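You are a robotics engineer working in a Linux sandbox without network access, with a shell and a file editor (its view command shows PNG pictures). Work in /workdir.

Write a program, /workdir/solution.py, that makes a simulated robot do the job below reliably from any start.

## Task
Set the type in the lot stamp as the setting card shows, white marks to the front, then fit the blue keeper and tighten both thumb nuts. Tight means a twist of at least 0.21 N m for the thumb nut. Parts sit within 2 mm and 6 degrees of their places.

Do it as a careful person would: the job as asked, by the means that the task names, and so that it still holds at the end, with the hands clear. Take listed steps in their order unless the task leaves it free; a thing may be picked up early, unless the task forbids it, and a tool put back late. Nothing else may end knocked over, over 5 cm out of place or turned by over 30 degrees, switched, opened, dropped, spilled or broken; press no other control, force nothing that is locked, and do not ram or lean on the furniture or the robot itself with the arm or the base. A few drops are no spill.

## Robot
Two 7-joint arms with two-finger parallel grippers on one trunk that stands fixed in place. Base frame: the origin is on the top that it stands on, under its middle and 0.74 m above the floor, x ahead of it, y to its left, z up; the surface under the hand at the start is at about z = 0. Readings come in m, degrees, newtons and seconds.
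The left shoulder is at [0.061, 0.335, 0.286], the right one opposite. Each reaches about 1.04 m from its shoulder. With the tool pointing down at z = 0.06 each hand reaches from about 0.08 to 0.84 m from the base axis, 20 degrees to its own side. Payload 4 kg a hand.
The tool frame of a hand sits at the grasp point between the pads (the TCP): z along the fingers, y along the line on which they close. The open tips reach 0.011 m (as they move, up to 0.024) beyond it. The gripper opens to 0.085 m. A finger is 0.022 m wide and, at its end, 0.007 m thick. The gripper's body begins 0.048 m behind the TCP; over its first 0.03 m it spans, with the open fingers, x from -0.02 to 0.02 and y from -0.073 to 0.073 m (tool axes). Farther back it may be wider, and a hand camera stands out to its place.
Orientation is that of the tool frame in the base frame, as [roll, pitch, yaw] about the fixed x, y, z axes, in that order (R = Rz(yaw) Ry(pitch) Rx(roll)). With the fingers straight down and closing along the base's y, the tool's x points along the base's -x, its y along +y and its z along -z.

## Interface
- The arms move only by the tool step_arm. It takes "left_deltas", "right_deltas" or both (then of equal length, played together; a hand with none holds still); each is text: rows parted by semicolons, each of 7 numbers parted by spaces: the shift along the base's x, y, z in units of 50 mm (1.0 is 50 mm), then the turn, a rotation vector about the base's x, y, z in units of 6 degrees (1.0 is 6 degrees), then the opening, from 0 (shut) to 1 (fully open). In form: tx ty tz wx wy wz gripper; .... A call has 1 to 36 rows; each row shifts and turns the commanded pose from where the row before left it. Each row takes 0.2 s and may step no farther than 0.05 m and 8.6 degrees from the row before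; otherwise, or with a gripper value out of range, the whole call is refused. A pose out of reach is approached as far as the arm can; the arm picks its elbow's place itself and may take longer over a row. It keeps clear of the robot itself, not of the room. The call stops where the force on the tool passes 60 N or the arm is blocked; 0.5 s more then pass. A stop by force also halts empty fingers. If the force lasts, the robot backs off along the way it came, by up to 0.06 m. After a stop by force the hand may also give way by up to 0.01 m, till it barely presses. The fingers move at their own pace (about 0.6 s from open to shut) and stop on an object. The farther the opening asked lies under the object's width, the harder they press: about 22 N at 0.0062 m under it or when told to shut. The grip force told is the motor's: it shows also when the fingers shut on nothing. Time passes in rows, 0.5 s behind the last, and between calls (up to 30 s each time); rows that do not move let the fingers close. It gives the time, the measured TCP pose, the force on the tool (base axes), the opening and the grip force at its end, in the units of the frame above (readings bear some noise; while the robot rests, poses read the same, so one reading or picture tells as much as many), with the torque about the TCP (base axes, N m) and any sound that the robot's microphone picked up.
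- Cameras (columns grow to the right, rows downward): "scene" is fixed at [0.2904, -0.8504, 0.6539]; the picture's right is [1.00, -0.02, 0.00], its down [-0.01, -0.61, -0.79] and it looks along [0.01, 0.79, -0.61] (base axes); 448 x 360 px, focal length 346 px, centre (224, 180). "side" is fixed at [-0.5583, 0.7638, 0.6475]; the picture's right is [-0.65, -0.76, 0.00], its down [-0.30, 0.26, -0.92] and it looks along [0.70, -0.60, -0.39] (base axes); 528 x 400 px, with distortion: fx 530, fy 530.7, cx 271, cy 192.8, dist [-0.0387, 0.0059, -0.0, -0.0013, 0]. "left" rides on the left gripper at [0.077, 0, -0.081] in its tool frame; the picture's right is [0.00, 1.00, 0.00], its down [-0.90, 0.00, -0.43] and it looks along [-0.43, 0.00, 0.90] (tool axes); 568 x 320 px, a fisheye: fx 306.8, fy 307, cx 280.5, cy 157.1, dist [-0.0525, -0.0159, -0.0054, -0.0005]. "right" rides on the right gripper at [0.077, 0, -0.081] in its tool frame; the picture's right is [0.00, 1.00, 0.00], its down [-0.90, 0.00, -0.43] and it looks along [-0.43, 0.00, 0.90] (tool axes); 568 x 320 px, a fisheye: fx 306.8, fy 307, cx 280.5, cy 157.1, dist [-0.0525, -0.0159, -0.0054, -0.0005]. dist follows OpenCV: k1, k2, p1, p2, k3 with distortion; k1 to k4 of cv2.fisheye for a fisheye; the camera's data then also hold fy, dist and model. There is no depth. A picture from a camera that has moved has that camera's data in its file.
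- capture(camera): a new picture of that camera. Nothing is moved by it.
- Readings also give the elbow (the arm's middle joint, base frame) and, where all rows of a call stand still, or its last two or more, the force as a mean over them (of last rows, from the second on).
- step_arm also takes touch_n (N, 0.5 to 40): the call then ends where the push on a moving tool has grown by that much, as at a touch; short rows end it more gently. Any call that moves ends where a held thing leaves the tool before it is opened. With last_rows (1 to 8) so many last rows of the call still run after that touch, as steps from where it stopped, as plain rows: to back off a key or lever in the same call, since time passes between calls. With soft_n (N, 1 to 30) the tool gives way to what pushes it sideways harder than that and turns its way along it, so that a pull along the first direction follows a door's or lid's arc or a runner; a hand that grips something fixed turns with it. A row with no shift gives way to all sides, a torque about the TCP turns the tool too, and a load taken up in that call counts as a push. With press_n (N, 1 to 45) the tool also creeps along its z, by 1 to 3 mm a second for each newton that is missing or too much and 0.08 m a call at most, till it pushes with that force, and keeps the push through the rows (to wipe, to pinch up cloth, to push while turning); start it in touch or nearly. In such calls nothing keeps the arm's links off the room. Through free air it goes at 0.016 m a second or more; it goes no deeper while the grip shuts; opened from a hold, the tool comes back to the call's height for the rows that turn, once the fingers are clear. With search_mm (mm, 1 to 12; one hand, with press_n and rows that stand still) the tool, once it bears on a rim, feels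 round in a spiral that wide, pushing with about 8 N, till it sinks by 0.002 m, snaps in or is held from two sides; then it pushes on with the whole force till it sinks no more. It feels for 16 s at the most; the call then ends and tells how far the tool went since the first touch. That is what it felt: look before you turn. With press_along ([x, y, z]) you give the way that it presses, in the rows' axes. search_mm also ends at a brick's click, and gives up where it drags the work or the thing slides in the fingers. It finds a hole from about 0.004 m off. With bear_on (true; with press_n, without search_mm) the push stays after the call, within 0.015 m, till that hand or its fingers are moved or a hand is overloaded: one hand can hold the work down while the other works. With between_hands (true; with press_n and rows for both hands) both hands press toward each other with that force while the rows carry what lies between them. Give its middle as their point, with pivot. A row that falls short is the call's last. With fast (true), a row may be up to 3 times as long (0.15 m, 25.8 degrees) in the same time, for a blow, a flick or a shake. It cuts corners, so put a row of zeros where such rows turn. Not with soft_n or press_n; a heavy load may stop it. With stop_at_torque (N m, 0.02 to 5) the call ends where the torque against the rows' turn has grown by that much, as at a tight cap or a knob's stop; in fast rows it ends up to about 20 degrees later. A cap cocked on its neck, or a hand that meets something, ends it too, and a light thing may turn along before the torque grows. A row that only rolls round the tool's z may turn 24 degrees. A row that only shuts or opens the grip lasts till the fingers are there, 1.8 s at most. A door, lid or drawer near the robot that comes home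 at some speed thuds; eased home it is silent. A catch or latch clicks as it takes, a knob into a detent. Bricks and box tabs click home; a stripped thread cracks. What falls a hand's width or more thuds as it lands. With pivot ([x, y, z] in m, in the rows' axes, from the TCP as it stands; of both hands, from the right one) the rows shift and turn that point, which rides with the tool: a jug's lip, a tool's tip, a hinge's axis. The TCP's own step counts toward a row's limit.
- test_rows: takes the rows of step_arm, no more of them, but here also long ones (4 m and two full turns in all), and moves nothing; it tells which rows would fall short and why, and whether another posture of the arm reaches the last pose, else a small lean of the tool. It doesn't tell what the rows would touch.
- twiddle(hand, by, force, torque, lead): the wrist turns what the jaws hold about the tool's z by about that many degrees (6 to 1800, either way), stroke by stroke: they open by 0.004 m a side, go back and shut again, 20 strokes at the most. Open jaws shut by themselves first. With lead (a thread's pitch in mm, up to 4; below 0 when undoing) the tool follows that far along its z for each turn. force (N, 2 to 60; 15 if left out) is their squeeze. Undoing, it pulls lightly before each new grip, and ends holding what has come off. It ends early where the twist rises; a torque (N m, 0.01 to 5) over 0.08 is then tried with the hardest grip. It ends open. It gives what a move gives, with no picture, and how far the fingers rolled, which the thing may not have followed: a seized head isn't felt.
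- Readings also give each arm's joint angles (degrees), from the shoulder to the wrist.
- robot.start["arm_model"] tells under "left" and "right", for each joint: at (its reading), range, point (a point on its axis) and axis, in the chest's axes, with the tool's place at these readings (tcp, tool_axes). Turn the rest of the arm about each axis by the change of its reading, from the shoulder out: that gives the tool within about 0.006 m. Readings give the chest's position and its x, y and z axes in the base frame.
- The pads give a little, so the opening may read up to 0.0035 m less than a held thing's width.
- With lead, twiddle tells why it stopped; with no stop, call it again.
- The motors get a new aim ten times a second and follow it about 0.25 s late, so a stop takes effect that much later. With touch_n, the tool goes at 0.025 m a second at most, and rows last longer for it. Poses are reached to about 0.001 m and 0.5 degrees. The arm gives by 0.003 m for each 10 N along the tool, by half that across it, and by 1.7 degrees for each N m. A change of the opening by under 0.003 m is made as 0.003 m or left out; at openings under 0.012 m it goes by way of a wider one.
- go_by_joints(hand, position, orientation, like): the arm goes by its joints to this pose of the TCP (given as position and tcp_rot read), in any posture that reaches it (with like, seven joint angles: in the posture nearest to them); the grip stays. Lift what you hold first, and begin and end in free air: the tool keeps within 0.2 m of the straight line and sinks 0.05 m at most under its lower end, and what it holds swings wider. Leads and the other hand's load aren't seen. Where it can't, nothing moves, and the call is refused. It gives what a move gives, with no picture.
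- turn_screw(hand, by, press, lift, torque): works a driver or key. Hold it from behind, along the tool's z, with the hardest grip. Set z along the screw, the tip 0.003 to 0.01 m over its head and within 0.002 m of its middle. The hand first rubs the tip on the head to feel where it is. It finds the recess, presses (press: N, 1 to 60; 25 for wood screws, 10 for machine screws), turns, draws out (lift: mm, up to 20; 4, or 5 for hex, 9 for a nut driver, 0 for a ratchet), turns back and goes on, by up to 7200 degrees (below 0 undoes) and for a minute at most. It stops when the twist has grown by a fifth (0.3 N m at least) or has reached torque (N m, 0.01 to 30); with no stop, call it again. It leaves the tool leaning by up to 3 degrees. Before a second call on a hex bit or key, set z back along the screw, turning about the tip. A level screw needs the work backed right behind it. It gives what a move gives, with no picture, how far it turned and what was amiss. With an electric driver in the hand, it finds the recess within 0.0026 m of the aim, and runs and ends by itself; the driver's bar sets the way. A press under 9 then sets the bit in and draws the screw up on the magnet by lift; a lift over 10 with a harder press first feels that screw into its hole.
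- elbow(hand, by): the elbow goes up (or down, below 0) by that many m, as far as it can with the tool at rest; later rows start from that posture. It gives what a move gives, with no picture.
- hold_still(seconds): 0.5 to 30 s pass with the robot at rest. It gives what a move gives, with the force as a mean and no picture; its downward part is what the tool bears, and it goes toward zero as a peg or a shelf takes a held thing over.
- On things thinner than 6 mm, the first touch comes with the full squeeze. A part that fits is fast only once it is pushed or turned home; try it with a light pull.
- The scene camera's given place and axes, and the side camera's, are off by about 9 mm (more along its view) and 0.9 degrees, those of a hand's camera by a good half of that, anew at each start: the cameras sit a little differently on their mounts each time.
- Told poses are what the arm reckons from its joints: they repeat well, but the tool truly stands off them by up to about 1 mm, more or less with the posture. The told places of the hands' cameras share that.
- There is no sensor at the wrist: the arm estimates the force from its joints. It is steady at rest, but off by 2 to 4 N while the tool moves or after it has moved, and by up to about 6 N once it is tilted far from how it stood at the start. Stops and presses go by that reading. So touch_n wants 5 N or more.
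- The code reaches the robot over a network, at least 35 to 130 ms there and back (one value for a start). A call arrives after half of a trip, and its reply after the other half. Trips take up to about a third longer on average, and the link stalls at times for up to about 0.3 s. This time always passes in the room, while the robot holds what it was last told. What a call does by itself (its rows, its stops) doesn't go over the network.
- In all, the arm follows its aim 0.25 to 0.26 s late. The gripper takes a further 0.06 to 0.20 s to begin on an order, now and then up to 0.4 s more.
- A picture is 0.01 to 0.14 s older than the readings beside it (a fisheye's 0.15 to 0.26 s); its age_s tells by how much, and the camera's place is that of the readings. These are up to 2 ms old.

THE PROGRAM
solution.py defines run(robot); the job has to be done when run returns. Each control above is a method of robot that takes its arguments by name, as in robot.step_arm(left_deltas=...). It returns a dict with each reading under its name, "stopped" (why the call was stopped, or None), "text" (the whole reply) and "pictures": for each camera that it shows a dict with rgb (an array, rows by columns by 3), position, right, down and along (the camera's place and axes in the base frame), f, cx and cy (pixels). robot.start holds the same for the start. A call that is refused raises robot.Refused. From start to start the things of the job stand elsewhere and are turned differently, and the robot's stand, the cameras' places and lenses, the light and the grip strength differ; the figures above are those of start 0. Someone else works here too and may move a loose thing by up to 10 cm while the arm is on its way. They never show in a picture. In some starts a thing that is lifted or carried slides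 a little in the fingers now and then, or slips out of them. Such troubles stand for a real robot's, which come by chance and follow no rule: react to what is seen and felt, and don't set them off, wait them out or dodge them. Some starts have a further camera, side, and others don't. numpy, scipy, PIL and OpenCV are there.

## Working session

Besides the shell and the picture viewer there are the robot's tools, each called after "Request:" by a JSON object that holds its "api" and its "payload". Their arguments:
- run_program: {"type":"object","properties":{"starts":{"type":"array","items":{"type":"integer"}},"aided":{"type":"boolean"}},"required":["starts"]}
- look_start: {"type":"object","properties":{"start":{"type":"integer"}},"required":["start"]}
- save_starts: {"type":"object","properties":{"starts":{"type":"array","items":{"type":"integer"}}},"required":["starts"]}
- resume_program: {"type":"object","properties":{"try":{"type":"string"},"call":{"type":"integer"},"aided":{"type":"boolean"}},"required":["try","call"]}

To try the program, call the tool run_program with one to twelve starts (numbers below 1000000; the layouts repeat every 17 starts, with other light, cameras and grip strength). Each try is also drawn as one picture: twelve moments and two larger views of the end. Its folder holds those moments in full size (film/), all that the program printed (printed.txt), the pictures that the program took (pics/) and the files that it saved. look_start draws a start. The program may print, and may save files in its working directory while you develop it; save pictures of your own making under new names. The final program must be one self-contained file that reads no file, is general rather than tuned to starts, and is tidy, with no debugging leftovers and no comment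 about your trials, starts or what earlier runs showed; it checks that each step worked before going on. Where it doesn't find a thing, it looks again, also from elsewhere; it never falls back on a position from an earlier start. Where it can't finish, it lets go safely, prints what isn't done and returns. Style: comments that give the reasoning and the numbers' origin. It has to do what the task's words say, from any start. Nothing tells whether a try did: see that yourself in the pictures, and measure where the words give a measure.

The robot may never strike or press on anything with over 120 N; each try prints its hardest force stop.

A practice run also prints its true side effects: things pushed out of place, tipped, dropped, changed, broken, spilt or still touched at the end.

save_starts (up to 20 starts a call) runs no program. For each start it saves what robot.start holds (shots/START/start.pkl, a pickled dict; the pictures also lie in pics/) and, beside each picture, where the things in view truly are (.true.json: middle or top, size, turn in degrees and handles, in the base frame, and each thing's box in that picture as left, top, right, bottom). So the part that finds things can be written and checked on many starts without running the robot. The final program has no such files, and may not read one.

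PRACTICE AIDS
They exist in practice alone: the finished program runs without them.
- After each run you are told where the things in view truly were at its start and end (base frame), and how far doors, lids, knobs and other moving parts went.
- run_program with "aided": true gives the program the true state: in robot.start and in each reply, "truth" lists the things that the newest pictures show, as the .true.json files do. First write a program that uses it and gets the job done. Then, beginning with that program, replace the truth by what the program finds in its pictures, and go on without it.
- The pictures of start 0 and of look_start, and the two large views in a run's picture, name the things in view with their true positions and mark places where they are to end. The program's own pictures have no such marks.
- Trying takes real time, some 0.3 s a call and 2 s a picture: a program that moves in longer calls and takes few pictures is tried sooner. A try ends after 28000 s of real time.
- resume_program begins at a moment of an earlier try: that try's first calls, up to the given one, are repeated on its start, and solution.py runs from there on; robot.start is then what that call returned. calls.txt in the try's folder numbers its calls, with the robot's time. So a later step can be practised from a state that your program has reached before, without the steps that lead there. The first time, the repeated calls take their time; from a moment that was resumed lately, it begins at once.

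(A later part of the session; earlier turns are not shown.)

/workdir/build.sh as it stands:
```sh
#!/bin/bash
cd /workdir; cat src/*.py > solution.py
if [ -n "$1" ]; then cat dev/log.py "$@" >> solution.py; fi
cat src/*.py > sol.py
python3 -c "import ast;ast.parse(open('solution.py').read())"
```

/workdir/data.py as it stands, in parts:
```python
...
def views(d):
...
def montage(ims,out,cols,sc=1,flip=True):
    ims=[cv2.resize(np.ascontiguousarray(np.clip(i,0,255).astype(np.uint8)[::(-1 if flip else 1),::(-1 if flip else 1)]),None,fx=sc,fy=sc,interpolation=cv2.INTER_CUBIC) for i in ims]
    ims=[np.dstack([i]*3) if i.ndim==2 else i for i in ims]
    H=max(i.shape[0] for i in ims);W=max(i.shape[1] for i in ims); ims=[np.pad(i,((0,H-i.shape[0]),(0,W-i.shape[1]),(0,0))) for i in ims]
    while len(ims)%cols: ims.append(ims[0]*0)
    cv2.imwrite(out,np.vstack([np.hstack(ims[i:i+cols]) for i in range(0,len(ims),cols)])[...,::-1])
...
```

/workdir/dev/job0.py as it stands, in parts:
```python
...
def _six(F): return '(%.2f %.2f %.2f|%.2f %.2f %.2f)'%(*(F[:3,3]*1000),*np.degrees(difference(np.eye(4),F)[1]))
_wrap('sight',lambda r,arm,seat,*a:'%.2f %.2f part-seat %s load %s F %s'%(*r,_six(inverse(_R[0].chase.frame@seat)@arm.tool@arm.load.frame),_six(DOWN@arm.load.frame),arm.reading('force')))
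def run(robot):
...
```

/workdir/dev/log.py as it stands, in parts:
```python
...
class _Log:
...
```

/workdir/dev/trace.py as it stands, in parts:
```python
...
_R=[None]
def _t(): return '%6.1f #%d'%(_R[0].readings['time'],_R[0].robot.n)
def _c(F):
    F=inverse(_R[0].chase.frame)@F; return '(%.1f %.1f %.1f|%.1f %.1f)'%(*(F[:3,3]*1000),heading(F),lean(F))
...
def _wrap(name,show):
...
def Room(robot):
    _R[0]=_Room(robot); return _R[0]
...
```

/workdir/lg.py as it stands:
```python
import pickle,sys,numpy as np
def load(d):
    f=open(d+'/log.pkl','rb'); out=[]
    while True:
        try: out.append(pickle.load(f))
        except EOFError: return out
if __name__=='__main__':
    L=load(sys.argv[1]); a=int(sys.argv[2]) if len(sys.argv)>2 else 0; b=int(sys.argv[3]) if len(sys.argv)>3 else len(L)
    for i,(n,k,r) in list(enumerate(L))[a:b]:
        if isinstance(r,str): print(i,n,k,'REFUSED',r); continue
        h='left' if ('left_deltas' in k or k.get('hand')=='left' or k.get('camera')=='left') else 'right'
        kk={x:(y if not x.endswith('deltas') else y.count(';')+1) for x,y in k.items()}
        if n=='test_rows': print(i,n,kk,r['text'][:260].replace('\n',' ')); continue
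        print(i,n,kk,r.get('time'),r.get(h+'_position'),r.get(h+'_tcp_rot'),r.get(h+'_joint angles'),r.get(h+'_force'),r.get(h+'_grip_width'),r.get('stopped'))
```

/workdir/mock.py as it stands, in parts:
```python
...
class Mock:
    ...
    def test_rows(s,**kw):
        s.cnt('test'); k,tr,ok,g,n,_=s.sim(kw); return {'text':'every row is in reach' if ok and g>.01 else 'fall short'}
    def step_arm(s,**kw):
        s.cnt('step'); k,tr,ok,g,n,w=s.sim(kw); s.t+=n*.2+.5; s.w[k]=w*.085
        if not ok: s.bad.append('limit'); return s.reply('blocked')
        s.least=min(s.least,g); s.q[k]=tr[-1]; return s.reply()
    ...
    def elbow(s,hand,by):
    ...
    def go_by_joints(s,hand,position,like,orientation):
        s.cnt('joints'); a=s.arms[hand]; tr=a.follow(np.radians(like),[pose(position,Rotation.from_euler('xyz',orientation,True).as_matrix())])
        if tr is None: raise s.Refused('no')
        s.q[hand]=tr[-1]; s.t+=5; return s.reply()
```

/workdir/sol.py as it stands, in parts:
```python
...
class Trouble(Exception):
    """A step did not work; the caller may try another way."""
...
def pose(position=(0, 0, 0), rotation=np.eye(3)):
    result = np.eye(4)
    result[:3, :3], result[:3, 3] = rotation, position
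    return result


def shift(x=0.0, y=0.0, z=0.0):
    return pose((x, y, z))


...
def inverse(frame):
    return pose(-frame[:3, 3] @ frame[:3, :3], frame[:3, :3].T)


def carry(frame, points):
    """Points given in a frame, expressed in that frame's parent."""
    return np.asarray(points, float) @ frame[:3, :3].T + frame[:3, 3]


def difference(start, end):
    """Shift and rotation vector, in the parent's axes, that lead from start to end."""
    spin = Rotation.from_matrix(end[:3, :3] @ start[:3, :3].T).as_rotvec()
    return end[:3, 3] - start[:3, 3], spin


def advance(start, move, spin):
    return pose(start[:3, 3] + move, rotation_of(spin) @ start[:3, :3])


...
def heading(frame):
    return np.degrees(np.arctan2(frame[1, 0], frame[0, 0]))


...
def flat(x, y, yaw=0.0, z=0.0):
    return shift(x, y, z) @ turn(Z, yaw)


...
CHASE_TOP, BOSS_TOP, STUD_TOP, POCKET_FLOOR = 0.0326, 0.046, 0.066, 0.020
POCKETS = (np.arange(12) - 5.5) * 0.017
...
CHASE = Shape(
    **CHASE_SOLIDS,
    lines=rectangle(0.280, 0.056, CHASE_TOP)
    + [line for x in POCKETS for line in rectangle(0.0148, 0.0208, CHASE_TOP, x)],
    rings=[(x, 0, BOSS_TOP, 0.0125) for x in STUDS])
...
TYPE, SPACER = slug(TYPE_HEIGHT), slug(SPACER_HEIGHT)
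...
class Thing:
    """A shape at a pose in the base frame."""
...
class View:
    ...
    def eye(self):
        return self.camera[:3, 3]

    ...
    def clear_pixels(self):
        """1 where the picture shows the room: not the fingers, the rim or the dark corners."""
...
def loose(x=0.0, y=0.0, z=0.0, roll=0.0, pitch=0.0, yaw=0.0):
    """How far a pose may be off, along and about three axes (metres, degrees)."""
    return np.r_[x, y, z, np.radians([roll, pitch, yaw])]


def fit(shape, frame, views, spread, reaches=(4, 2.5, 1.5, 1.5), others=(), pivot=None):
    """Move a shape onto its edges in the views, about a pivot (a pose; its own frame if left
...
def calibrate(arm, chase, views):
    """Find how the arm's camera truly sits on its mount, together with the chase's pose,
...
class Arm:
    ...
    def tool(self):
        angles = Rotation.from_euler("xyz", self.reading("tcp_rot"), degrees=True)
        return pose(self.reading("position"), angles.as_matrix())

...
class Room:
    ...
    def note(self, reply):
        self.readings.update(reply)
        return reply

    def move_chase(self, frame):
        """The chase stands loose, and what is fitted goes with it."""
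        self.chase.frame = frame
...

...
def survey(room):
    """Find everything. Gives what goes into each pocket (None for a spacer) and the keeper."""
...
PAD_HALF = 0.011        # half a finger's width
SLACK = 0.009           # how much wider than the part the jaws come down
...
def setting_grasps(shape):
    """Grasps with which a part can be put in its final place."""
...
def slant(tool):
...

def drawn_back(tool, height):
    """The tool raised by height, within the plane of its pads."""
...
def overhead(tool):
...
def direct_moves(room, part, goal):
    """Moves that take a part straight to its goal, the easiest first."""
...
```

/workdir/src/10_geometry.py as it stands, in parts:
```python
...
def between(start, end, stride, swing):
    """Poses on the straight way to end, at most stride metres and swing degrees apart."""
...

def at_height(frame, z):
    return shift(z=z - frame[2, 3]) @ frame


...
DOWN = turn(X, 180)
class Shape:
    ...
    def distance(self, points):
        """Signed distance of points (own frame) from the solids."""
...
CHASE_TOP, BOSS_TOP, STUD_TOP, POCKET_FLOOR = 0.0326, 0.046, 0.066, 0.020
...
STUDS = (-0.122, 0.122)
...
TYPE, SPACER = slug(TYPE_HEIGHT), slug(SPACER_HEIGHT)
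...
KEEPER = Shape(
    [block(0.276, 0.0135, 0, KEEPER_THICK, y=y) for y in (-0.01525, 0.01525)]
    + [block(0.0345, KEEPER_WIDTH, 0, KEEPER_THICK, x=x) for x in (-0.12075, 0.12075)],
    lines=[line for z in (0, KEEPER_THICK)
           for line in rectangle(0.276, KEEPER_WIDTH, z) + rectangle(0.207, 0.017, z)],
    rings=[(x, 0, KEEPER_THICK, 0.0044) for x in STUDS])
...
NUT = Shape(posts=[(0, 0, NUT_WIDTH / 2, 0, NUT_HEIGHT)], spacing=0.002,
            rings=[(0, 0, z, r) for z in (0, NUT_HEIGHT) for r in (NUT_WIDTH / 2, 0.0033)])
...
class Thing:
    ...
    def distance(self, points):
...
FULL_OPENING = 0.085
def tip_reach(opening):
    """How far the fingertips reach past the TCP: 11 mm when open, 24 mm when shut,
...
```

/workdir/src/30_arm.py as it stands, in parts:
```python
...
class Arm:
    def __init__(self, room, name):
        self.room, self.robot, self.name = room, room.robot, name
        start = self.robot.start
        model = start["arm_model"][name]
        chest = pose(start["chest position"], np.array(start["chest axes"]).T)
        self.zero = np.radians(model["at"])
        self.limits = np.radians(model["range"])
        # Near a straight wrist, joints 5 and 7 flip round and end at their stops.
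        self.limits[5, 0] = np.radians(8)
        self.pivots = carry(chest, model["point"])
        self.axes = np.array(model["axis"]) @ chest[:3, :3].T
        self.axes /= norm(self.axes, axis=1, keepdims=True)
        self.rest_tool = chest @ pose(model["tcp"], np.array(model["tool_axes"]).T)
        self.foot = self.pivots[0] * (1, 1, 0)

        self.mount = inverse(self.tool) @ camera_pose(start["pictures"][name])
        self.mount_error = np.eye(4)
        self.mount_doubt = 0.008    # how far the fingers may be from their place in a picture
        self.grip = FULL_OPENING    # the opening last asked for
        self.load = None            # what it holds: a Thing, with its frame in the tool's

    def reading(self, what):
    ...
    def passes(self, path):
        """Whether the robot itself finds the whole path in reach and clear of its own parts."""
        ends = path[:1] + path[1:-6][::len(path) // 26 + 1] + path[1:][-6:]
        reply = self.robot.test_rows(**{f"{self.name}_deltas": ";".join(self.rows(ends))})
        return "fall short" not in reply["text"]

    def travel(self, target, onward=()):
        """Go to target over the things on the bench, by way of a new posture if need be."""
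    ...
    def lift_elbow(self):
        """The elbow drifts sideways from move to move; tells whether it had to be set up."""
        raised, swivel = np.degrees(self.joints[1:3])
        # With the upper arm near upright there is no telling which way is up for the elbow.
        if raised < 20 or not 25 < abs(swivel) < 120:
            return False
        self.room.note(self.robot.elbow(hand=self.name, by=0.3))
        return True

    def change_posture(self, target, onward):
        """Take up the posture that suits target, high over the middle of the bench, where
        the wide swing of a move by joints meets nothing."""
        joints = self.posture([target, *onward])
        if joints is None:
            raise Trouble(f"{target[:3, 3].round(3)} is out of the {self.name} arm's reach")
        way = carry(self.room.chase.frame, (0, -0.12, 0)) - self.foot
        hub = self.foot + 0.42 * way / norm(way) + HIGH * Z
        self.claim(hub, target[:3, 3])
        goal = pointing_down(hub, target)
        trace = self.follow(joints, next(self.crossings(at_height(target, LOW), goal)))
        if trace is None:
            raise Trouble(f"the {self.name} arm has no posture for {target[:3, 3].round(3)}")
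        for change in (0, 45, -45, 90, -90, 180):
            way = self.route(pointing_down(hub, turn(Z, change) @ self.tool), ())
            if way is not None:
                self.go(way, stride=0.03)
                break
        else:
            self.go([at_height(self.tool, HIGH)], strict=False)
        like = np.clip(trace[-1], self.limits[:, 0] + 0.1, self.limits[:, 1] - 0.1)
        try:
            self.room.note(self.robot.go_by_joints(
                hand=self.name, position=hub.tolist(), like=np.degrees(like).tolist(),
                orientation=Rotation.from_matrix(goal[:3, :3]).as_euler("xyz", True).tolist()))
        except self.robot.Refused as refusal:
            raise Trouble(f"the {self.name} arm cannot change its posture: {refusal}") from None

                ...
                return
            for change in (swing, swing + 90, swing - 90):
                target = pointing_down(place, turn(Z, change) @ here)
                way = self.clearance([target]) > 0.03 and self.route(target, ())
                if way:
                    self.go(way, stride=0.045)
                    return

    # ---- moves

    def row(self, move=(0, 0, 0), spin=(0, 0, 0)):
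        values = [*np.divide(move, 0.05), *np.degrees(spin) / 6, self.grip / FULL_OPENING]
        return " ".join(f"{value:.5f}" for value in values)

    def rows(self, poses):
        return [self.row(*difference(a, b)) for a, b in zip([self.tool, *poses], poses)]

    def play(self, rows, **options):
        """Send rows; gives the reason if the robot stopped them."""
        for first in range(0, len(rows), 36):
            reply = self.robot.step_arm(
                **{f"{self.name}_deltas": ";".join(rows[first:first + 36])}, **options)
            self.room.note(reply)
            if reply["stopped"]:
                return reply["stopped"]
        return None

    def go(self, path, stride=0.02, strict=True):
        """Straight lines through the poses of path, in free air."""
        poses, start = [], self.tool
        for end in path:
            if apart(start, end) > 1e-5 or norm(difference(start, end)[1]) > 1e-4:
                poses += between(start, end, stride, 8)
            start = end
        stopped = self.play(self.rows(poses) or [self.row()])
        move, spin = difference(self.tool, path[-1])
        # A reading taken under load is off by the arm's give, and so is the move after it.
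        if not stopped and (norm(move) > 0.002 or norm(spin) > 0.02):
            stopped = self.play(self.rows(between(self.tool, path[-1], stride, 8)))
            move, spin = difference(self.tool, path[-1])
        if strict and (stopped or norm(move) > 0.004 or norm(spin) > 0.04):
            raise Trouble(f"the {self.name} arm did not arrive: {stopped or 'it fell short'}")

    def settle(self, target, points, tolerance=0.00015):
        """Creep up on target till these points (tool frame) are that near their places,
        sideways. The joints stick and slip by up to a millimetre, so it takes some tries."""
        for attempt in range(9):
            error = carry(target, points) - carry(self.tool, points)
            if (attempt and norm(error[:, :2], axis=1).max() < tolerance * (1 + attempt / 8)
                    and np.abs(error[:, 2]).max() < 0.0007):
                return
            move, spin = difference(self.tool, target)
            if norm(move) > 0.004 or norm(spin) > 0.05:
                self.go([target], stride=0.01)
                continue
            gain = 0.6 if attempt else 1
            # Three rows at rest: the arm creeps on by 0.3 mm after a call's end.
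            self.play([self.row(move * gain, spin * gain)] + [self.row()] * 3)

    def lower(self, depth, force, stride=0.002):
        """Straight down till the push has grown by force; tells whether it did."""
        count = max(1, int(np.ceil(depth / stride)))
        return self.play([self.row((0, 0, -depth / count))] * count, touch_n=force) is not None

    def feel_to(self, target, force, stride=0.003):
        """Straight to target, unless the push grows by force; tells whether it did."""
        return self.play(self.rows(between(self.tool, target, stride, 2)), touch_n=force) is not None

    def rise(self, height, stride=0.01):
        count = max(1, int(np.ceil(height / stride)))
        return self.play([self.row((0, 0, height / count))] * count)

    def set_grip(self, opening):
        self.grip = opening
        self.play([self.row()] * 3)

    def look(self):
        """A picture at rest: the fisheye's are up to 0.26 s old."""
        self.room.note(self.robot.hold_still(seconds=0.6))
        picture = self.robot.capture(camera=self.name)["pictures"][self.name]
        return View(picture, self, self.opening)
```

```bash
cd /workdir && tail -n +13 runs/014_start2/printed.txt | head -62 | sed 's/part-seat//; s/sight/s/' | cut -c1-150; python3 - <<'E'
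import lg,numpy as np,data
from sol import *
room,V=data.views('runs/014_start2')
W=[v for v in V if v.call>395]
print([v.call for v in W])
data.montage([v.rgb[:,100:470] for v in W[:3]+W[-3:]],'m.png',3,1.5)
L=lg.load('runs/014_start2')
for i,(n,k,r) in list(enumerate(L))[401:414]:
    if n=='step_arm': print(i,r['time'],r['right_position'],r['right_tcp_rot'],r['right_force'],r['stopped'] and r['stopped'][:20], (np.array(k['right_deltas'].split(';')[0].split(),float)*[50,50,50,6,6,6,1]).round(2)[:6])
E
```

```text
 153.4 #104 survey 1KRG_3452_7P
== 1 8
 161.9 #110 confirm 0.76 (-384.3 -80.4 8.0|-0.7 0.0)
 168.3 #115 confirm 0.92 (-384.1 -80.6 7.8|0.1 0.0)
 172.9 #118 width 0.0201
 177.9 #122 s 0.95 1.00  (-0.99 -0.09 64.55|-0.01 -0.09 -0.30) load (-0.76 0.19 -40.83|-0.03 -7.98 -0.06) F [-0.4, 4.3, -2.5]
 180.7 #125 s 0.90 0.93  (-0.10 -0.07 13.99|-0.09 0.34 0.09) load (-1.01 0.21 -40.85|-0.02 -7.62 -0.08) F [0.5, 3.6, -2.6]
 188.5 #131 s 0.89 0.80  (-0.39 -0.05 -0.77|0.12 -0.27 0.11) load (-0.77 -0.02 -40.85|-0.01 -7.76 -0.10) F [-0.2, 3.6, 0.1]
== 2 0
 195.8 #137 confirm 0.78 (216.5 30.7 9.2|-0.1 0.3)
 204.2 #143 confirm 0.87 (216.7 30.5 9.0|0.9 0.3)
 208.6 #146 width 0.0201
 213.9 #150 s 0.99 0.66  (-0.70 0.30 65.71|0.34 -0.10 -0.17) load (-3.31 0.27 -38.86|-0.01 -0.11 -0.02) F [1.4, 4.3, -1.3]
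 216.9 #153 s 0.93 0.51  (-0.24 0.92 14.66|0.26 -0.12 0.39) load (-3.95 0.29 -38.85|-0.02 -0.03 -0.02) F [0.1, 3.1, 0.0]
 230.3 #163 s 0.85 0.76  (-0.43 0.06 -0.57|-0.23 0.21 -0.12) load (-4.01 0.10 -38.84|-0.01 0.04 -0.05) F [1.7, 0.5, -0.4]
== 3 0
 237.5 #169 confirm 0.76 (300.4 31.0 10.5|-1.7 0.4)
 246.9 #176 confirm 0.80 (300.7 30.8 10.4|0.3 0.4)
 251.5 #179 width 0.0201
 257.5 #183 s 0.97 0.62  (-0.60 0.60 65.67|0.18 0.88 -0.31) load (-2.77 0.21 -39.22|-0.01 0.29 -0.05) F [0.9, 2.6, -0.8]
 260.6 #186 s 0.91 0.50  (0.45 -0.17 13.92|0.08 -0.27 -0.16) load (-2.23 0.33 -39.23|-0.02 -0.01 -0.08) F [0.4, 2.0, -1.4]
 272.8 #196 s 0.87 0.71  (-0.13 0.68 10.57|0.09 -0.41 0.33) load (-2.52 0.25 -39.23|-0.02 -0.09 -0.08) F [0.2, 2.2, -1.9]
 274.8 #199 s 0.92 0.42  (0.53 -0.32 14.37|0.01 -0.30 -0.21) load (-1.93 0.34 -39.24|-0.02 -0.47 -0.09) F [-1.9, 2.5, -1.6]
 291.9 #212 s 0.88 0.88  (-0.30 0.02 -0.33|0.04 -0.22 0.02) load (-2.78 0.25 -39.23|-0.00 -0.42 -0.00) F [1.0, 0.1, 1.7]
== 4 0
 298.2 #218 confirm 0.81 (-258.2 29.4 6.3|-0.7 0.4)
 304.5 #223 confirm 0.83 (-258.2 29.3 6.2|0.5 0.4)
 308.9 #226 width 0.0201
 313.4 #230 s 0.98 0.77  (-1.40 -0.03 65.76|-0.14 -0.22 -0.03) load (-3.56 0.16 -39.06|-0.00 0.07 0.01) F [0.8, 3.0, -3.1]
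 316.4 #233 s 0.91 0.67  (-0.04 0.16 14.90|0.25 0.40 0.02) load (-3.66 0.20 -39.06|-0.01 0.19 -0.01) F [0.1, 1.6, -1.9]
 330.8 #244 s 0.86 0.81  (-1.01 0.67 -1.07|0.35 -0.10 0.05) load (-3.59 0.15 -39.07|0.00 0.09 0.05) F [-0.6, 1.0, 3.8]
== 5 0
 343.0 #251 confirm 0.80 (307.5 109.6 2.1|172.8 0.4)
 349.4 #256 confirm 0.85 (307.2 109.9 2.1|173.2 0.4)
 354.0 #259 width 0.0201
 361.4 #263 s 0.97 0.83  (-0.32 -0.94 65.33|-0.26 1.07 -0.04) load (-3.10 0.17 -39.19|-0.00 0.57 -0.01) F [0.4, 2.5, -1.7]
 364.4 #266 s 0.90 0.90  (-0.18 -0.27 15.13|-0.06 0.23 -0.03) load (-3.09 0.34 -39.19|-0.01 0.73 -0.02) F [-0.3, 4.7, -1.2]
 376.3 #275 s 0.93 0.86  (-0.62 0.61 -0.62|0.04 0.24 0.01) load (-3.16 0.54 -39.18|-0.02 0.80 -0.03) F [0.0, 3.9, -1.5]
== 6 0
 383.6 #281 confirm 0.85 (-299.8 -80.8 5.7|-0.3 0.4)
 390.7 #286 confirm 0.87 (-300.3 -81.1 5.6|0.1 0.4)
 395.3 #289 width 0.0201
 400.6 #293 s 0.97 0.92  (-1.76 -0.69 65.45|0.16 0.01 0.17) load (-4.30 0.14 -39.12|-0.00 0.03 0.01) F [0.3, 3.7, -2.4]
 403.6 #296 s 0.91 0.85  (0.67 0.85 14.28|0.16 -0.15 0.17) load (-4.12 0.19 -39.12|-0.01 -0.09 -0.04) F [2.0, 2.7, -0.6]
 419.7 #308 s 0.88 1.00  (-0.32 -0.01 -1.07|0.05 0.17 0.12) load (-3.68 0.16 -39.15|-0.01 -0.26 -0.06) F [0.6, 3.0, -1.3]
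== 7 0
 426.1 #314 confirm 0.78 (-257.8 -81.1 5.7|2.2 0.4)
 433.8 #320 confirm 0.85 (-257.7 -80.9 5.6|0.3 0.4)
 438.4 #323 width 0.0201
 443.2 #327 s 0.99 0.91  (-0.53 -0.49 64.30|-0.24 -0.14 -0.06) load (-2.64 0.17 -39.31|-0.01 -0.03 -0.04) F [0.0, 1.1, -1.8]
 446.1 #330 s 0.93 0.94  (-0.65 0.70 16.15|0.06 0.66 -0.12) load (-2.87 0.15 -39.30|-0.02 0.28 -0.08) F [-0.3, 1.8, -1.8]
 461.9 #342 s 0.89 0.85  (-0.25 0.51 -0.35|0.13 0.47 0.42) load (-2.93 0.27 -39.29|-0.02 0.38 -0.13) F [1.5, 3.8, 0.6]
== 8 0
 468.0 #348 confirm 0.75 (-215.9 -80.4 6.2|2.0 0.4)
 479.8 #357 confirm 0.86 (-215.8 -80.9 6.1|0.4 0.4)
 484.4 #360 width 0.0201
 489.1 #364 s 0.98 0.77  (-1.91 0.12 66.01|-0.04 -0.46 -0.15) load (-4.07 0.14 -38.59|-0.01 -0.36 -0.05) F [1.0, 3.0, -0.8]
 492.1 #367 s 0.91 0.63  (0.39 0.54 14.79|-0.22 -0.01 -0.18) load (-4.15 0.22 -38.59|-0.02 -0.28 -0.09) F [-0.9, 3.4, -1.9]
 509.3 #380 s 0.82 0.88  (-0.13 0.55 -0.34|0.16 -0.08 -0.22) load (-4.28 0.25 -38.57|-0.02 -0.13 -0.05) F [-0.2, 2.7, 0.7]
== 9 0
 516.2 #386 confirm 0.71 (-341.9 -80.5 5.3|1.4 0.6)
 522.7 #391 confirm 0.87 (-342.3 -80.9 5.1|0.3 0.6)
[398, 401, 414, 420, 425, 432, 435, 447]
402 537.5 [0.3752, -0.076, 0.0734] [179.8, 0.6, -90.2] [-1.1, 1.1, -1.1] None [ 0.07  0.4  -0.41  0.46  0.11  0.08]
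403 538.8 [0.3751, -0.0761, 0.0733] [179.8, 0.6, -90.2] [-1.0, 1.0, -1.2] None [-0.02  0.3  -0.13 -0.02  0.01  0.05]
404 540.2 [0.3753, -0.0749, 0.073] [179.8, 0.6, -90.2] [-0.9, 1.3, -2.4] None [ 0.04  0.36 -0.07 -0.02  0.01  0.05]
405 541.6 [0.3753, -0.0749, 0.0731] [179.8, 0.6, -90.2] [-1.1, 1.1, -2.3] None [-0.08 -0.36  0.11 -0.02  0.01  0.05]
406 542.9 [0.3753, -0.0763, 0.0731] [179.8, 0.6, -90.2] [0.2, 1.4, -1.9] None [-0.08 -0.36  0.05 -0.02  0.01  0.05]
407 544.3 [0.3752, -0.0751, 0.0736] [179.8, 0.6, -90.2] [0.8, 1.5, -2.4] None [-0.08  0.48  0.05 -0.02  0.01  0.05]
408 545.7 [0.3752, -0.0751, 0.0736] [179.8, 0.6, -90.2] [0.6, 1.2, -2.5] None [-0.02 -0.24 -0.25 -0.02  0.01  0.05]
409 547.0 [0.3753, -0.0763, 0.0734] [179.8, 0.6, -89.7] [0.6, 2.3, -1.9] None [-0.02 -0.24 -0.25 -0.02  0.01  0.05]
410 548.4 [0.3752, -0.0753, 0.0732] [179.8, 0.6, -90.2] [0.6, 3.7, -0.9] None [-0.08  0.48 -0.13 -0.02  0.01 -0.25]
411 550.0 [0.3757, -0.0756, 0.0674] [179.8, 0.6, -90.3] [0.4, 2.4, 0.3] None [ 0.  0. -1.  0.  0.  0.]
412 552.1 [0.3755, -0.0758, 0.0587] [179.9, 0.6, -90.2] [1.4, 2.0, 1.0] stopped in row 7 (ri [ 0.    0.   -1.94  0.    0.    0.  ]
```

View /workdir/m.png

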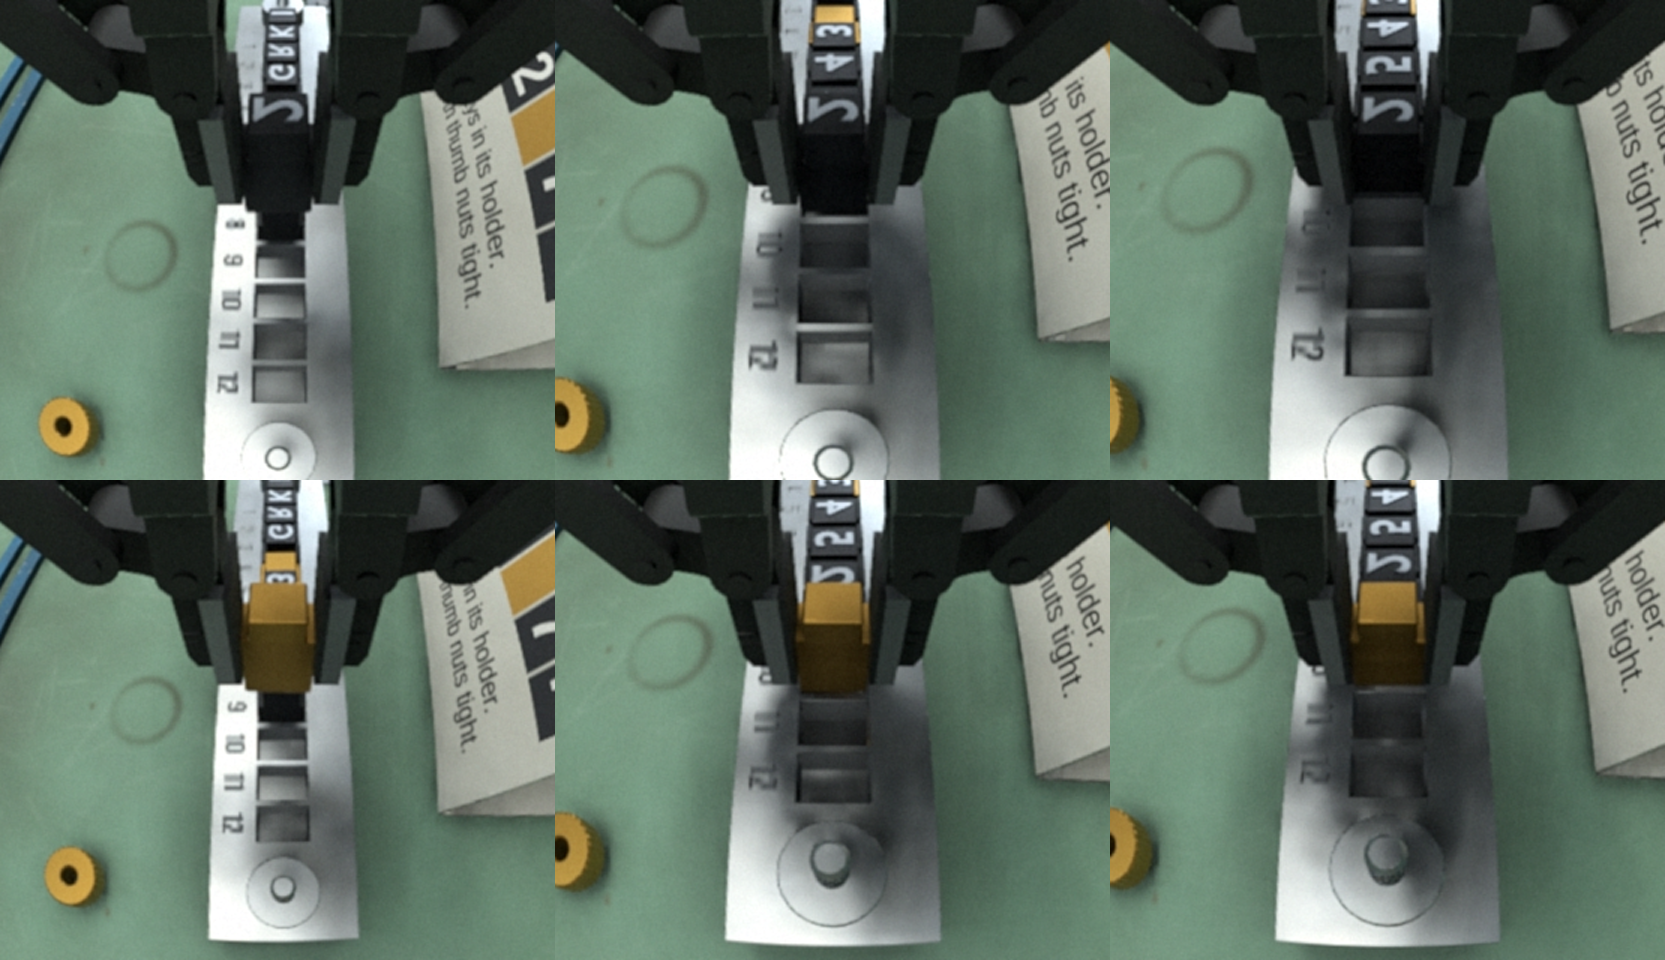

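```bash
cd /workdir && cat > t1.py <<'E'
import lg,numpy as np,data,sys
from sol import *
d='runs/014_start2'
L=lg.load(d)
# integrate commands
def T_of(r,h='right'): return pose(r[h+'_position'],Rotation.from_euler('xyz',r[h+'_tcp_rot'],degrees=True).as_matrix())
aim=T_of(L[0][2]); E=[]
for i,(n,k,r) in enumerate(L[1:],1):
    if n=='go_by_joints' and k['hand']=='right': aim=pose(k['position'],Rotation.from_euler('xyz',k['orientation'],degrees=True).as_matrix()); print('joints',i)
    if n=='elbow': print('elbow',i,(difference(aim,T_of(r))[0]*1000).round(1))
    if n=='step_arm' and 'right_deltas' in k:
        rows=[np.array(x.split(),float) for x in k['right_deltas'].split(';')]
        for v in rows: aim=advance(aim,v[:3]*.05,np.radians(v[3:6]*6))
        m,s=difference(aim,T_of(r))
        if r['stopped']:
            u=rows[-1][:3]/norm(rows[-1][:3]); aim[:3,3]+=u*(m@u); m,s=difference(aim,T_of(r))
        E.append((i,*(m*1000),*np.degrees(s),len(rows)))
E=np.array(E)
for a in range(0,len(E),25): print(int(E[a,0]),E[a:a+25,1:7].mean(0).round(2),E[a:a+25,1:7].std(0).round(2))
E
python3 t1.py
cat > t2.py <<'E'
import lg,numpy as np,data,sys
from sol import *
room,V=data.views('runs/014_start2'); a=room.arms[1]
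C=flat(.375,-.03,-90)
F,s=calibrate(a,C,[v for v in V if v.arm is a and 5<v.call<38]); a.mount_doubt=.0012
print(s,(F[:3,3]*1000).round(2),heading(F),(a.mount_error[:3,3]*1000).round(1))
room,V2=data.views('runs/014_start2')
k=0
for v in V:
    if v.call<110 or abs(v.tool[0,3]-.375)>.005 or v.opening>.025: continue
    v.clear=v.clear_pixels()
    k=int(np.argmin(abs(POCKETS-carry(inverse(F),v.tool[:3,3])[0]+.003)))
    others=[Thing(TYPE,F@shift(x,0,.02)) for x in POCKETS[:k]]+[Thing(TYPE,v.tool@inverse(setting_grasps(TYPE)[0 if k else 2].tool))]
    out=[]
    for sp in (loose(.002,.002,.001,0,0,1),loose(.002,.002,0,0,0,1)):
        G,s=fit(CHASE,F,[v],sp,(3,2,1.5),others,F@shift(POCKETS[k],0,CHASE_TOP))
        D=inverse(F@shift(POCKETS[k],0,CHASE_TOP))@G@shift(POCKETS[k],0,CHASE_TOP)
        out.append('%.2f (%5.2f %5.2f %5.2f|%5.2f)'%(s,*(D[:3,3]*1000),heading(D)))
    print(v.call,k+1,round(v.tool[2,3]*1000),*out)
E
python3 t2.py
```

```text
2 [-0.46  0.77  1.26  0.12 -0.03 -0.06] [0.53 0.78 1.56 0.2  0.19 0.19]
92 [-0.29  0.53  2.93 -0.17  0.16  0.3 ] [0.31 0.41 2.18 0.18 0.14 0.15]
144 [ 0.24  0.2  -0.18 -0.    0.2   0.28] [0.33 0.24 0.4  0.19 0.21 0.15]
184 [-0.09  0.27  0.33 -0.08  0.04  0.17] [0.22 0.33 0.6  0.18 0.12 0.17]
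220 [-0.8   0.47  0.15 -0.11  0.16  0.08] [0.88 0.31 1.05 0.21 0.16 0.14]
259 [-2.99 -0.16  0.63 -0.09  0.05  0.17] [0.55 0.38 0.42 0.15 0.12 0.11]
301 [-3.32 -0.02  0.09 -0.05 -0.    0.12] [0.27 0.35 0.32 0.16 0.17 0.13]
338 [-3.31  0.15  0.23 -0.03 -0.04  0.22] [0.29 0.27 0.37 0.17 0.17 0.18]
375 [-3.49  0.51  0.49  0.06 -0.21  0.23] [0.23 0.36 0.51 0.09 0.1  0.16]
412 [-2.43 -1.52  0.98 -0.21 -0.26  0.28] [1.67 2.55 2.12 0.35 0.4  0.22]
0.9120815138282388 [ 3.7544e+02 -3.0020e+01  5.0000e-02] -90.03948910278176 [-1.   3.3  0.6]
122 1 125 0.94 (-0.01 -0.01 -0.05|-0.01) 0.94 ( 0.00 -0.01  0.00|-0.01)
125 1 75 0.89 ( 0.04 -0.22  0.30| 0.00) 0.88 (-0.03 -0.23  0.00|-0.02)
131 1 60 0.88 ( 0.04  0.10  0.25|-0.07) 0.88 (-0.05  0.07  0.00|-0.06)
150 2 125 0.99 (-0.10 -0.16  0.21|-0.02) 0.99 (-0.14 -0.17  0.00|-0.02)
153 2 74 0.93 ( 0.05 -0.11  0.20|-0.06) 0.91 ( 0.01 -0.12  0.00|-0.07)
163 2 59 0.82 ( 0.08 -0.14  0.07|-0.06) 0.82 ( 0.06 -0.14  0.00|-0.07)
183 3 125 0.97 ( 0.15 -0.17 -0.05| 0.00) 0.97 ( 0.16 -0.17  0.00| 0.00)
186 3 74 0.91 ( 0.04 -0.08  0.37|-0.06) 0.90 (-0.08 -0.09  0.00|-0.06)
196 3 70 0.86 ( 0.42 -0.04  0.12|-0.05) 0.85 ( 0.40 -0.04  0.00|-0.06)
199 3 74 0.92 ( 0.11  0.01  0.32|-0.02) 0.89 (-0.02  0.01  0.00|-0.04)
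212 3 59 0.88 ( 0.28  0.01  0.06|-0.08) 0.88 ( 0.26  0.00  0.00|-0.08)
230 4 125 0.97 ( 0.31 -0.24  0.33|-0.00) 0.99 ( 0.22 -0.25  0.00| 0.00)
233 4 74 0.91 ( 0.03 -0.06  0.03|-0.09) 0.91 ( 0.02 -0.05  0.00|-0.10)
244 4 58 0.86 ( 0.46 -0.04  0.09|-0.04) 0.86 ( 0.44 -0.04  0.00|-0.04)
263 5 125 0.97 ( 0.11 -0.15  0.44|-0.01) 0.96 ( 0.00 -0.16  0.00|-0.02)
266 5 75 0.89 ( 0.08 -0.01  0.10|-0.05) 0.89 ( 0.05 -0.01  0.00|-0.05)
275 5 59 0.90 ( 0.24  0.04  0.08|-0.10) 0.90 ( 0.22  0.03  0.00|-0.09)
293 6 125 0.98 ( 0.28 -0.08  0.53| 0.00) 0.97 ( 0.16 -0.09  0.00|-0.00)
296 6 74 0.91 (-0.02 -0.14  0.32|-0.04) 0.89 (-0.08 -0.15  0.00|-0.05)
308 6 59 0.87 ( 0.05  0.16  0.15|-0.11) 0.88 ( 0.01  0.15  0.00|-0.11)
327 7 125 0.98 ( 0.00 -0.11  0.75|-0.02) 0.97 (-0.19 -0.13  0.00|-0.01)
330 7 75 0.91 ( 0.05 -0.19 -0.15|-0.00) 0.92 ( 0.08 -0.18  0.00|-0.00)
342 7 59 0.90 ( 0.18  0.01  0.08|-0.09) 0.90 ( 0.16  0.00  0.00|-0.09)
364 8 125 0.98 ( 0.26  0.10  0.32|-0.05) 0.97 ( 0.20  0.10  0.00|-0.07)
367 8 74 0.91 ( 0.23 -0.12  0.10|-0.05) 0.91 ( 0.22 -0.13  0.00|-0.04)
380 8 58 0.83 ( 0.24 -0.08 -0.02|-0.07) 0.83 ( 0.24 -0.08  0.00|-0.07)
398 9 125 0.97 ( 0.07 -0.01  0.17|-0.02) 0.95 ( 0.03 -0.02  0.00|-0.02)
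401 9 74 0.93 ( 0.05 -0.06 -0.01|-0.03) 0.93 ( 0.05 -0.06  0.00|-0.03)
414 9 59 0.90 ( 0.17  0.02 -0.05|-0.06) 0.90 ( 0.19  0.03  0.00|-0.06)
432 10 125 0.96 ( 0.08 -0.07  0.06|-0.07) 0.96 ( 0.06 -0.07  0.00|-0.07)
435 10 71 0.87 (-0.05 -0.00  0.01|-0.05) 0.87 (-0.05  0.00  0.00|-0.06)
447 10 66 0.82 ( 0.06 -0.18 -0.17|-0.04) 0.83 ( 0.09 -0.18  0.00|-0.03)
```

```bash
cd /workdir
python3 - <<'E'
p='/workdir/src/30_arm.py'; s=open(p).read()
a=s.index('    # ---- moves\n'); b=s.index('    def look(self):')
s=s[:a]+'''    # ---- moves

    def steps(self, poses):
        return [np.concatenate(difference(a, b)) for a, b in zip([self.aim, *poses], poses)]

    def text(self, steps):
        """Steps (shift, rotation vector) as the argument that step_arm takes."""
        rows = [[*step[:3] / 0.05, *np.degrees(step[3:]) / 6, self.grip / FULL_OPENING]
                for step in steps]
        return {f"{self.name}_deltas": ";".join(" ".join(f"{v:.5f}" for v in r) for r in rows)}

    def call(self, control, **arguments):
        """One of the robot's own routines; where it leaves the commanded pose is not told."""
        reply = self.room.note(getattr(self.robot, control)(hand=self.name, **arguments))
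        self.aim, self.fixes = self.tool, 1
        return reply

    def play(self, steps, **options):
        """Send steps; gives the reason if the robot stopped them.

        Rows count from the commanded pose, round which the joints stick and slip by 0.3 mm.
        So that pose is kept by dead reckoning and as a running mean over the readings."""
        for first in range(0, len(steps), 36):
            batch = steps[first:first + 36]
            stopped = self.room.note(self.robot.step_arm(**self.text(batch), **options))["stopped"]
            for step in batch:
                self.aim = advance(self.aim, step[:3], step[3:])
            move, spin = difference(self.aim, self.tool)
            if stopped or norm(move) > 0.0015 or norm(spin) > 0.02:
                self.fixes = 0
            if np.any(batch) or not self.fixes:
                self.fixes = min(self.fixes + 1, 5)
                self.aim = advance(self.aim, move / self.fixes, spin / self.fixes)
            if stopped:
                return stopped
        return None

    def line(self, path, stride, swing=8):
        """Steps along straight lines through the poses of path."""
        return self.steps([step for start, end in zip([self.aim, *path], path)
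                           for step in between(start, end, stride, swing)])

    def go(self, path, stride=0.02, strict=True):
        """Through the poses of path, in free air."""
        # A reading taken under load is off by the arm's give, and so is the move after it.
        for way in (path, path[-1:]):
            stopped = self.play(self.line(way, stride))
            move, spin = difference(self.tool, path[-1])
            if stopped or norm(move) < 0.002 and norm(spin) < 0.03:
                break
        if strict and (stopped or norm(move) > 0.004 or norm(spin) > 0.04):
            raise Trouble(f"the {self.name} arm did not arrive: {stopped or 'it fell short'}")

    def feel(self, path, force, stride=0.002):
        """Through the poses of path till the push has grown by force; tells whether it did.
        The stop comes 0.25 s late, which at 2 mm a row adds another 8 N."""
        return self.play(self.line(path, stride, 2), touch_n=force) is not None

    def set_grip(self, opening):
        self.grip = opening
        self.play([np.zeros(6)] * 3)

'''+s[b:]
s=s.replace('''        reply = self.robot.test_rows(**{f"{self.name}_deltas": ";".join(self.rows(ends))})
        return "fall short" not in reply["text"]''','''        return "fall short" not in self.robot.test_rows(**self.text(self.steps(ends)))["text"]''')
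s=s.replace('''        self.room.note(self.robot.elbow(hand=self.name, by=0.3))''','''        self.call("elbow", by=0.3)''')
s=s.replace('''            self.room.note(self.robot.go_by_joints(
                hand=self.name, position=hub.tolist(), like=np.degrees(like).tolist(),
                orientation=Rotation.from_matrix(goal[:3, :3]).as_euler("xyz", True).tolist()))''','''            self.call("go_by_joints", position=hub.tolist(), like=np.degrees(like).tolist(),
                      orientation=Rotation.from_matrix(goal[:3, :3]).as_euler("xyz", True).tolist())''')
s=s.replace('''        self.grip = FULL_OPENING    # the opening last asked for
''','''        self.aim = self.tool        # the commanded pose
        self.fixes = 1              # how many readings that is a mean of
        self.grip = FULL_OPENING    # the opening last asked for
''')
open(p,'w').write(s)

p='/workdir/src/10_geometry.py'; s=open(p).read()
s=s.replace('''def at_height(frame, z):''','''def level(frame, z=0.0):
    """The upright pose at height z with this frame's place and heading."""
    return flat(*frame[:2, 3], heading(frame), z)


def at_height(frame, z):''')
s=s.replace('def level(frame, z=0.0)','def levelled(frame, z=0.0)')
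open(p,'w').write(s)
E
cat > src/70_job.py <<'E'


# --------------------------------------------------------------------------
# Taking and setting parts
# --------------------------------------------------------------------------

TOUCH = 6.0     # N; the force reading drifts by up to 4 N on the move


def nearby(room, point, but=None):
    return [thing for thing in room.obstacles if thing is not but and thing.distance(point) < 0.15]


def confirm(room, part, view, reaches):
    """Fit a resting part anew, in a view from close by."""
    frame, support = fit(part.shape, part.frame, [view], loose(0.003, 0.003, 0, yaw=4),
                         reaches, nearby(room, part.middle, part), pose(part.middle))
    if support < 0.45:
        raise Trouble(f"the {part.name} is not in its place")
    part.frame = frame
    return support


def take(move):
    arm, part, (hold, width) = move.arm, move.part, move.grasp
    room, pads = arm.room, [(x, 0, tip_reach(width)) for x in (-PAD_HALF, PAD_HALF)]
    arm.grip = width + SLACK
    arm.travel(overhead(move.pick), [move.pick])
    confirm(room, part, arm.look(), (6, 4, 2.5, 1.5))
    pick = part.frame @ hold
    top = carry(part.frame, part.shape.corners)[:, 2].max()
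    height = top - carry(pick, pads)[:, 2].min() + 0.006
    arm.go([drawn_back(pick, height)])
    if arm.feel([pick], TOUCH, 0.003):
        raise Trouble(f"the fingers met something at the {part.name}")
    confirm(room, part, arm.look(), (3, 2, 1.5))
    held = inverse(arm.tool) @ part.frame
    arm.set_grip(0.0)
    if not -0.004 < arm.opening - width < 0.0015:
        raise Trouble(f"the fingers did not close on the {part.name}")
    # The jaws centre the part and square it to themselves; the rest stays as it was.
    nominal = inverse(hold)
    offset, spin = difference(nominal, held)
    arm.load = Thing(part.shape, advance(nominal, offset * (1, 0, 1), spin * (0, 1, 0)), part.name)
    room.things.remove(part)
    arm.go([drawn_back(arm.aim, 0.015)], stride=0.004)
    arm.go([overhead(pick)], stride=0.015)


def sight(arm, seat, chase_too=True):
    """Measure the chase and the held part in one picture, which takes out the arm's own error."""
    room, view = arm.room, arm.look()
    held = Thing(arm.load.shape, view.tool @ arm.load.frame)
    support = 0
    if chase_too:
        chase, support = fit(CHASE, levelled(room.chase.frame), [view], loose(0.002, 0.002, 0, yaw=1),
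                             (3, 2, 1.5), [held, *room.fitted])
        if support < 0.4:
            raise Trouble("the chase is not in its place")
        room.move_chase(chase)
    pivot = view.tool @ shift(z=tip_reach(arm.opening) - 0.005)
    frame, held_support = fit(held.shape, held.frame, [view],
                              loose(0.001, 0.0005, 0, 0, 0.5, 0.5), (3, 2, 1.5),
                              [room.chase, *room.fitted], pivot)
    arm.load.frame = inverse(view.tool) @ frame
    return support, held_support


def insert(move, seat, entry):
    """Bring the held part down into its seat (chase's frame); it meets the rim at entry."""
    arm, part, room = move.arm, move.part, move.arm.room

    def target(level):
        return room.chase.frame @ at_height(seat, level) @ inverse(arm.load.frame)

    aside = pose(-0.06 * room.chase.frame[:3, 1] * (part.shape is KEEPER))
    arm.travel(aside @ overhead(move.place), [overhead(move.place), move.place])
    sight(arm, seat)
    for attempt in range(3):
        arm.go([overhead(target(entry))] * (attempt == 0) + [target(entry + 0.003)], stride=0.01)
        sight(arm, seat, part.shape is not KEEPER)
        arm.feel([target(entry + 0.002), target(seat[2, 3] - 0.005)], 10)
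        level = (inverse(room.chase.frame) @ arm.tool @ arm.load.frame)[2, 3]
        sight(arm, seat, False)
        if level < seat[2, 3] + 0.002 or part.shape is NUT:
            return
    raise Trouble(f"the {part.name} does not go into its place")


def release(arm, part):
    room = arm.room
    part.frame = arm.tool @ arm.load.frame
    arm.set_grip(arm.opening + SLACK + 0.002)
    arm.load = None
    room.things.append(part)
    arm.go([drawn_back(arm.aim, 0.03)], stride=0.008)
E
cat > dev/job0.py <<'E'
_wrap('confirm',lambda r,room,p,*a:'%.2f %s'%(r,_c(p.frame)))
def _six(F): return '(%.2f %.2f %.2f|%.1f %.1f %.1f)'%(*(F[:3,3]*1000),*np.degrees(difference(np.eye(4),F)[1]))
_wrap('sight',lambda r,arm,seat,*a:'%.2f %.2f %s load %s F %s'%(*r,_six(inverse(_R[0].chase.frame@seat)@arm.tool@arm.load.frame),_six(DOWN@arm.load.frame),arm.reading('force')))
def _say(r): print('   ',[l for l in r['text'].split('\n') if not l.startswith(('left','chest','right_elbow'))])
def run(robot):
    room=Room(_Log(robot)); row,keeper=survey(room)
    main=room.worker; spacers=[t for t in room.things if t.shape is SPACER]; nuts=[t for t in room.things if t.shape is NUT]
    jobs=[(p or spacers.pop(),shift(x,0,POCKET_FLOOR),CHASE_TOP) for p,x in zip(row,POCKETS)]+[(keeper,shift(z=BOSS_TOP),STUD_TOP)]
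    jobs+=[(n,shift(x,0,.054),STUD_TOP) for n,x in zip(nuts,STUDS)]
    for i,(part,seat,entry) in enumerate(jobs):
        move=next(m for m in direct_moves(room,part,room.chase.frame@seat) if m.arm is main)
        seat=inverse(room.chase.frame)@move.goal
        print('==',i+1,round(slant(move.pick)))
        take(move); print(_t(),'width',main.opening)
        insert(move,seat,entry)
        if part.shape is NUT:
            for k in range(4):
                r=main.call('twiddle',by=1800,lead=1.0,torque=.3); _say(r); main.look()
        release(main,part); room.fitted[part]=seat; room.move_chase(room.chase.frame)
    main.go([overhead(main.tool)]); main.look()
E
./build.sh dev/trace.py dev/job0.py
```

```text
(no output)
```

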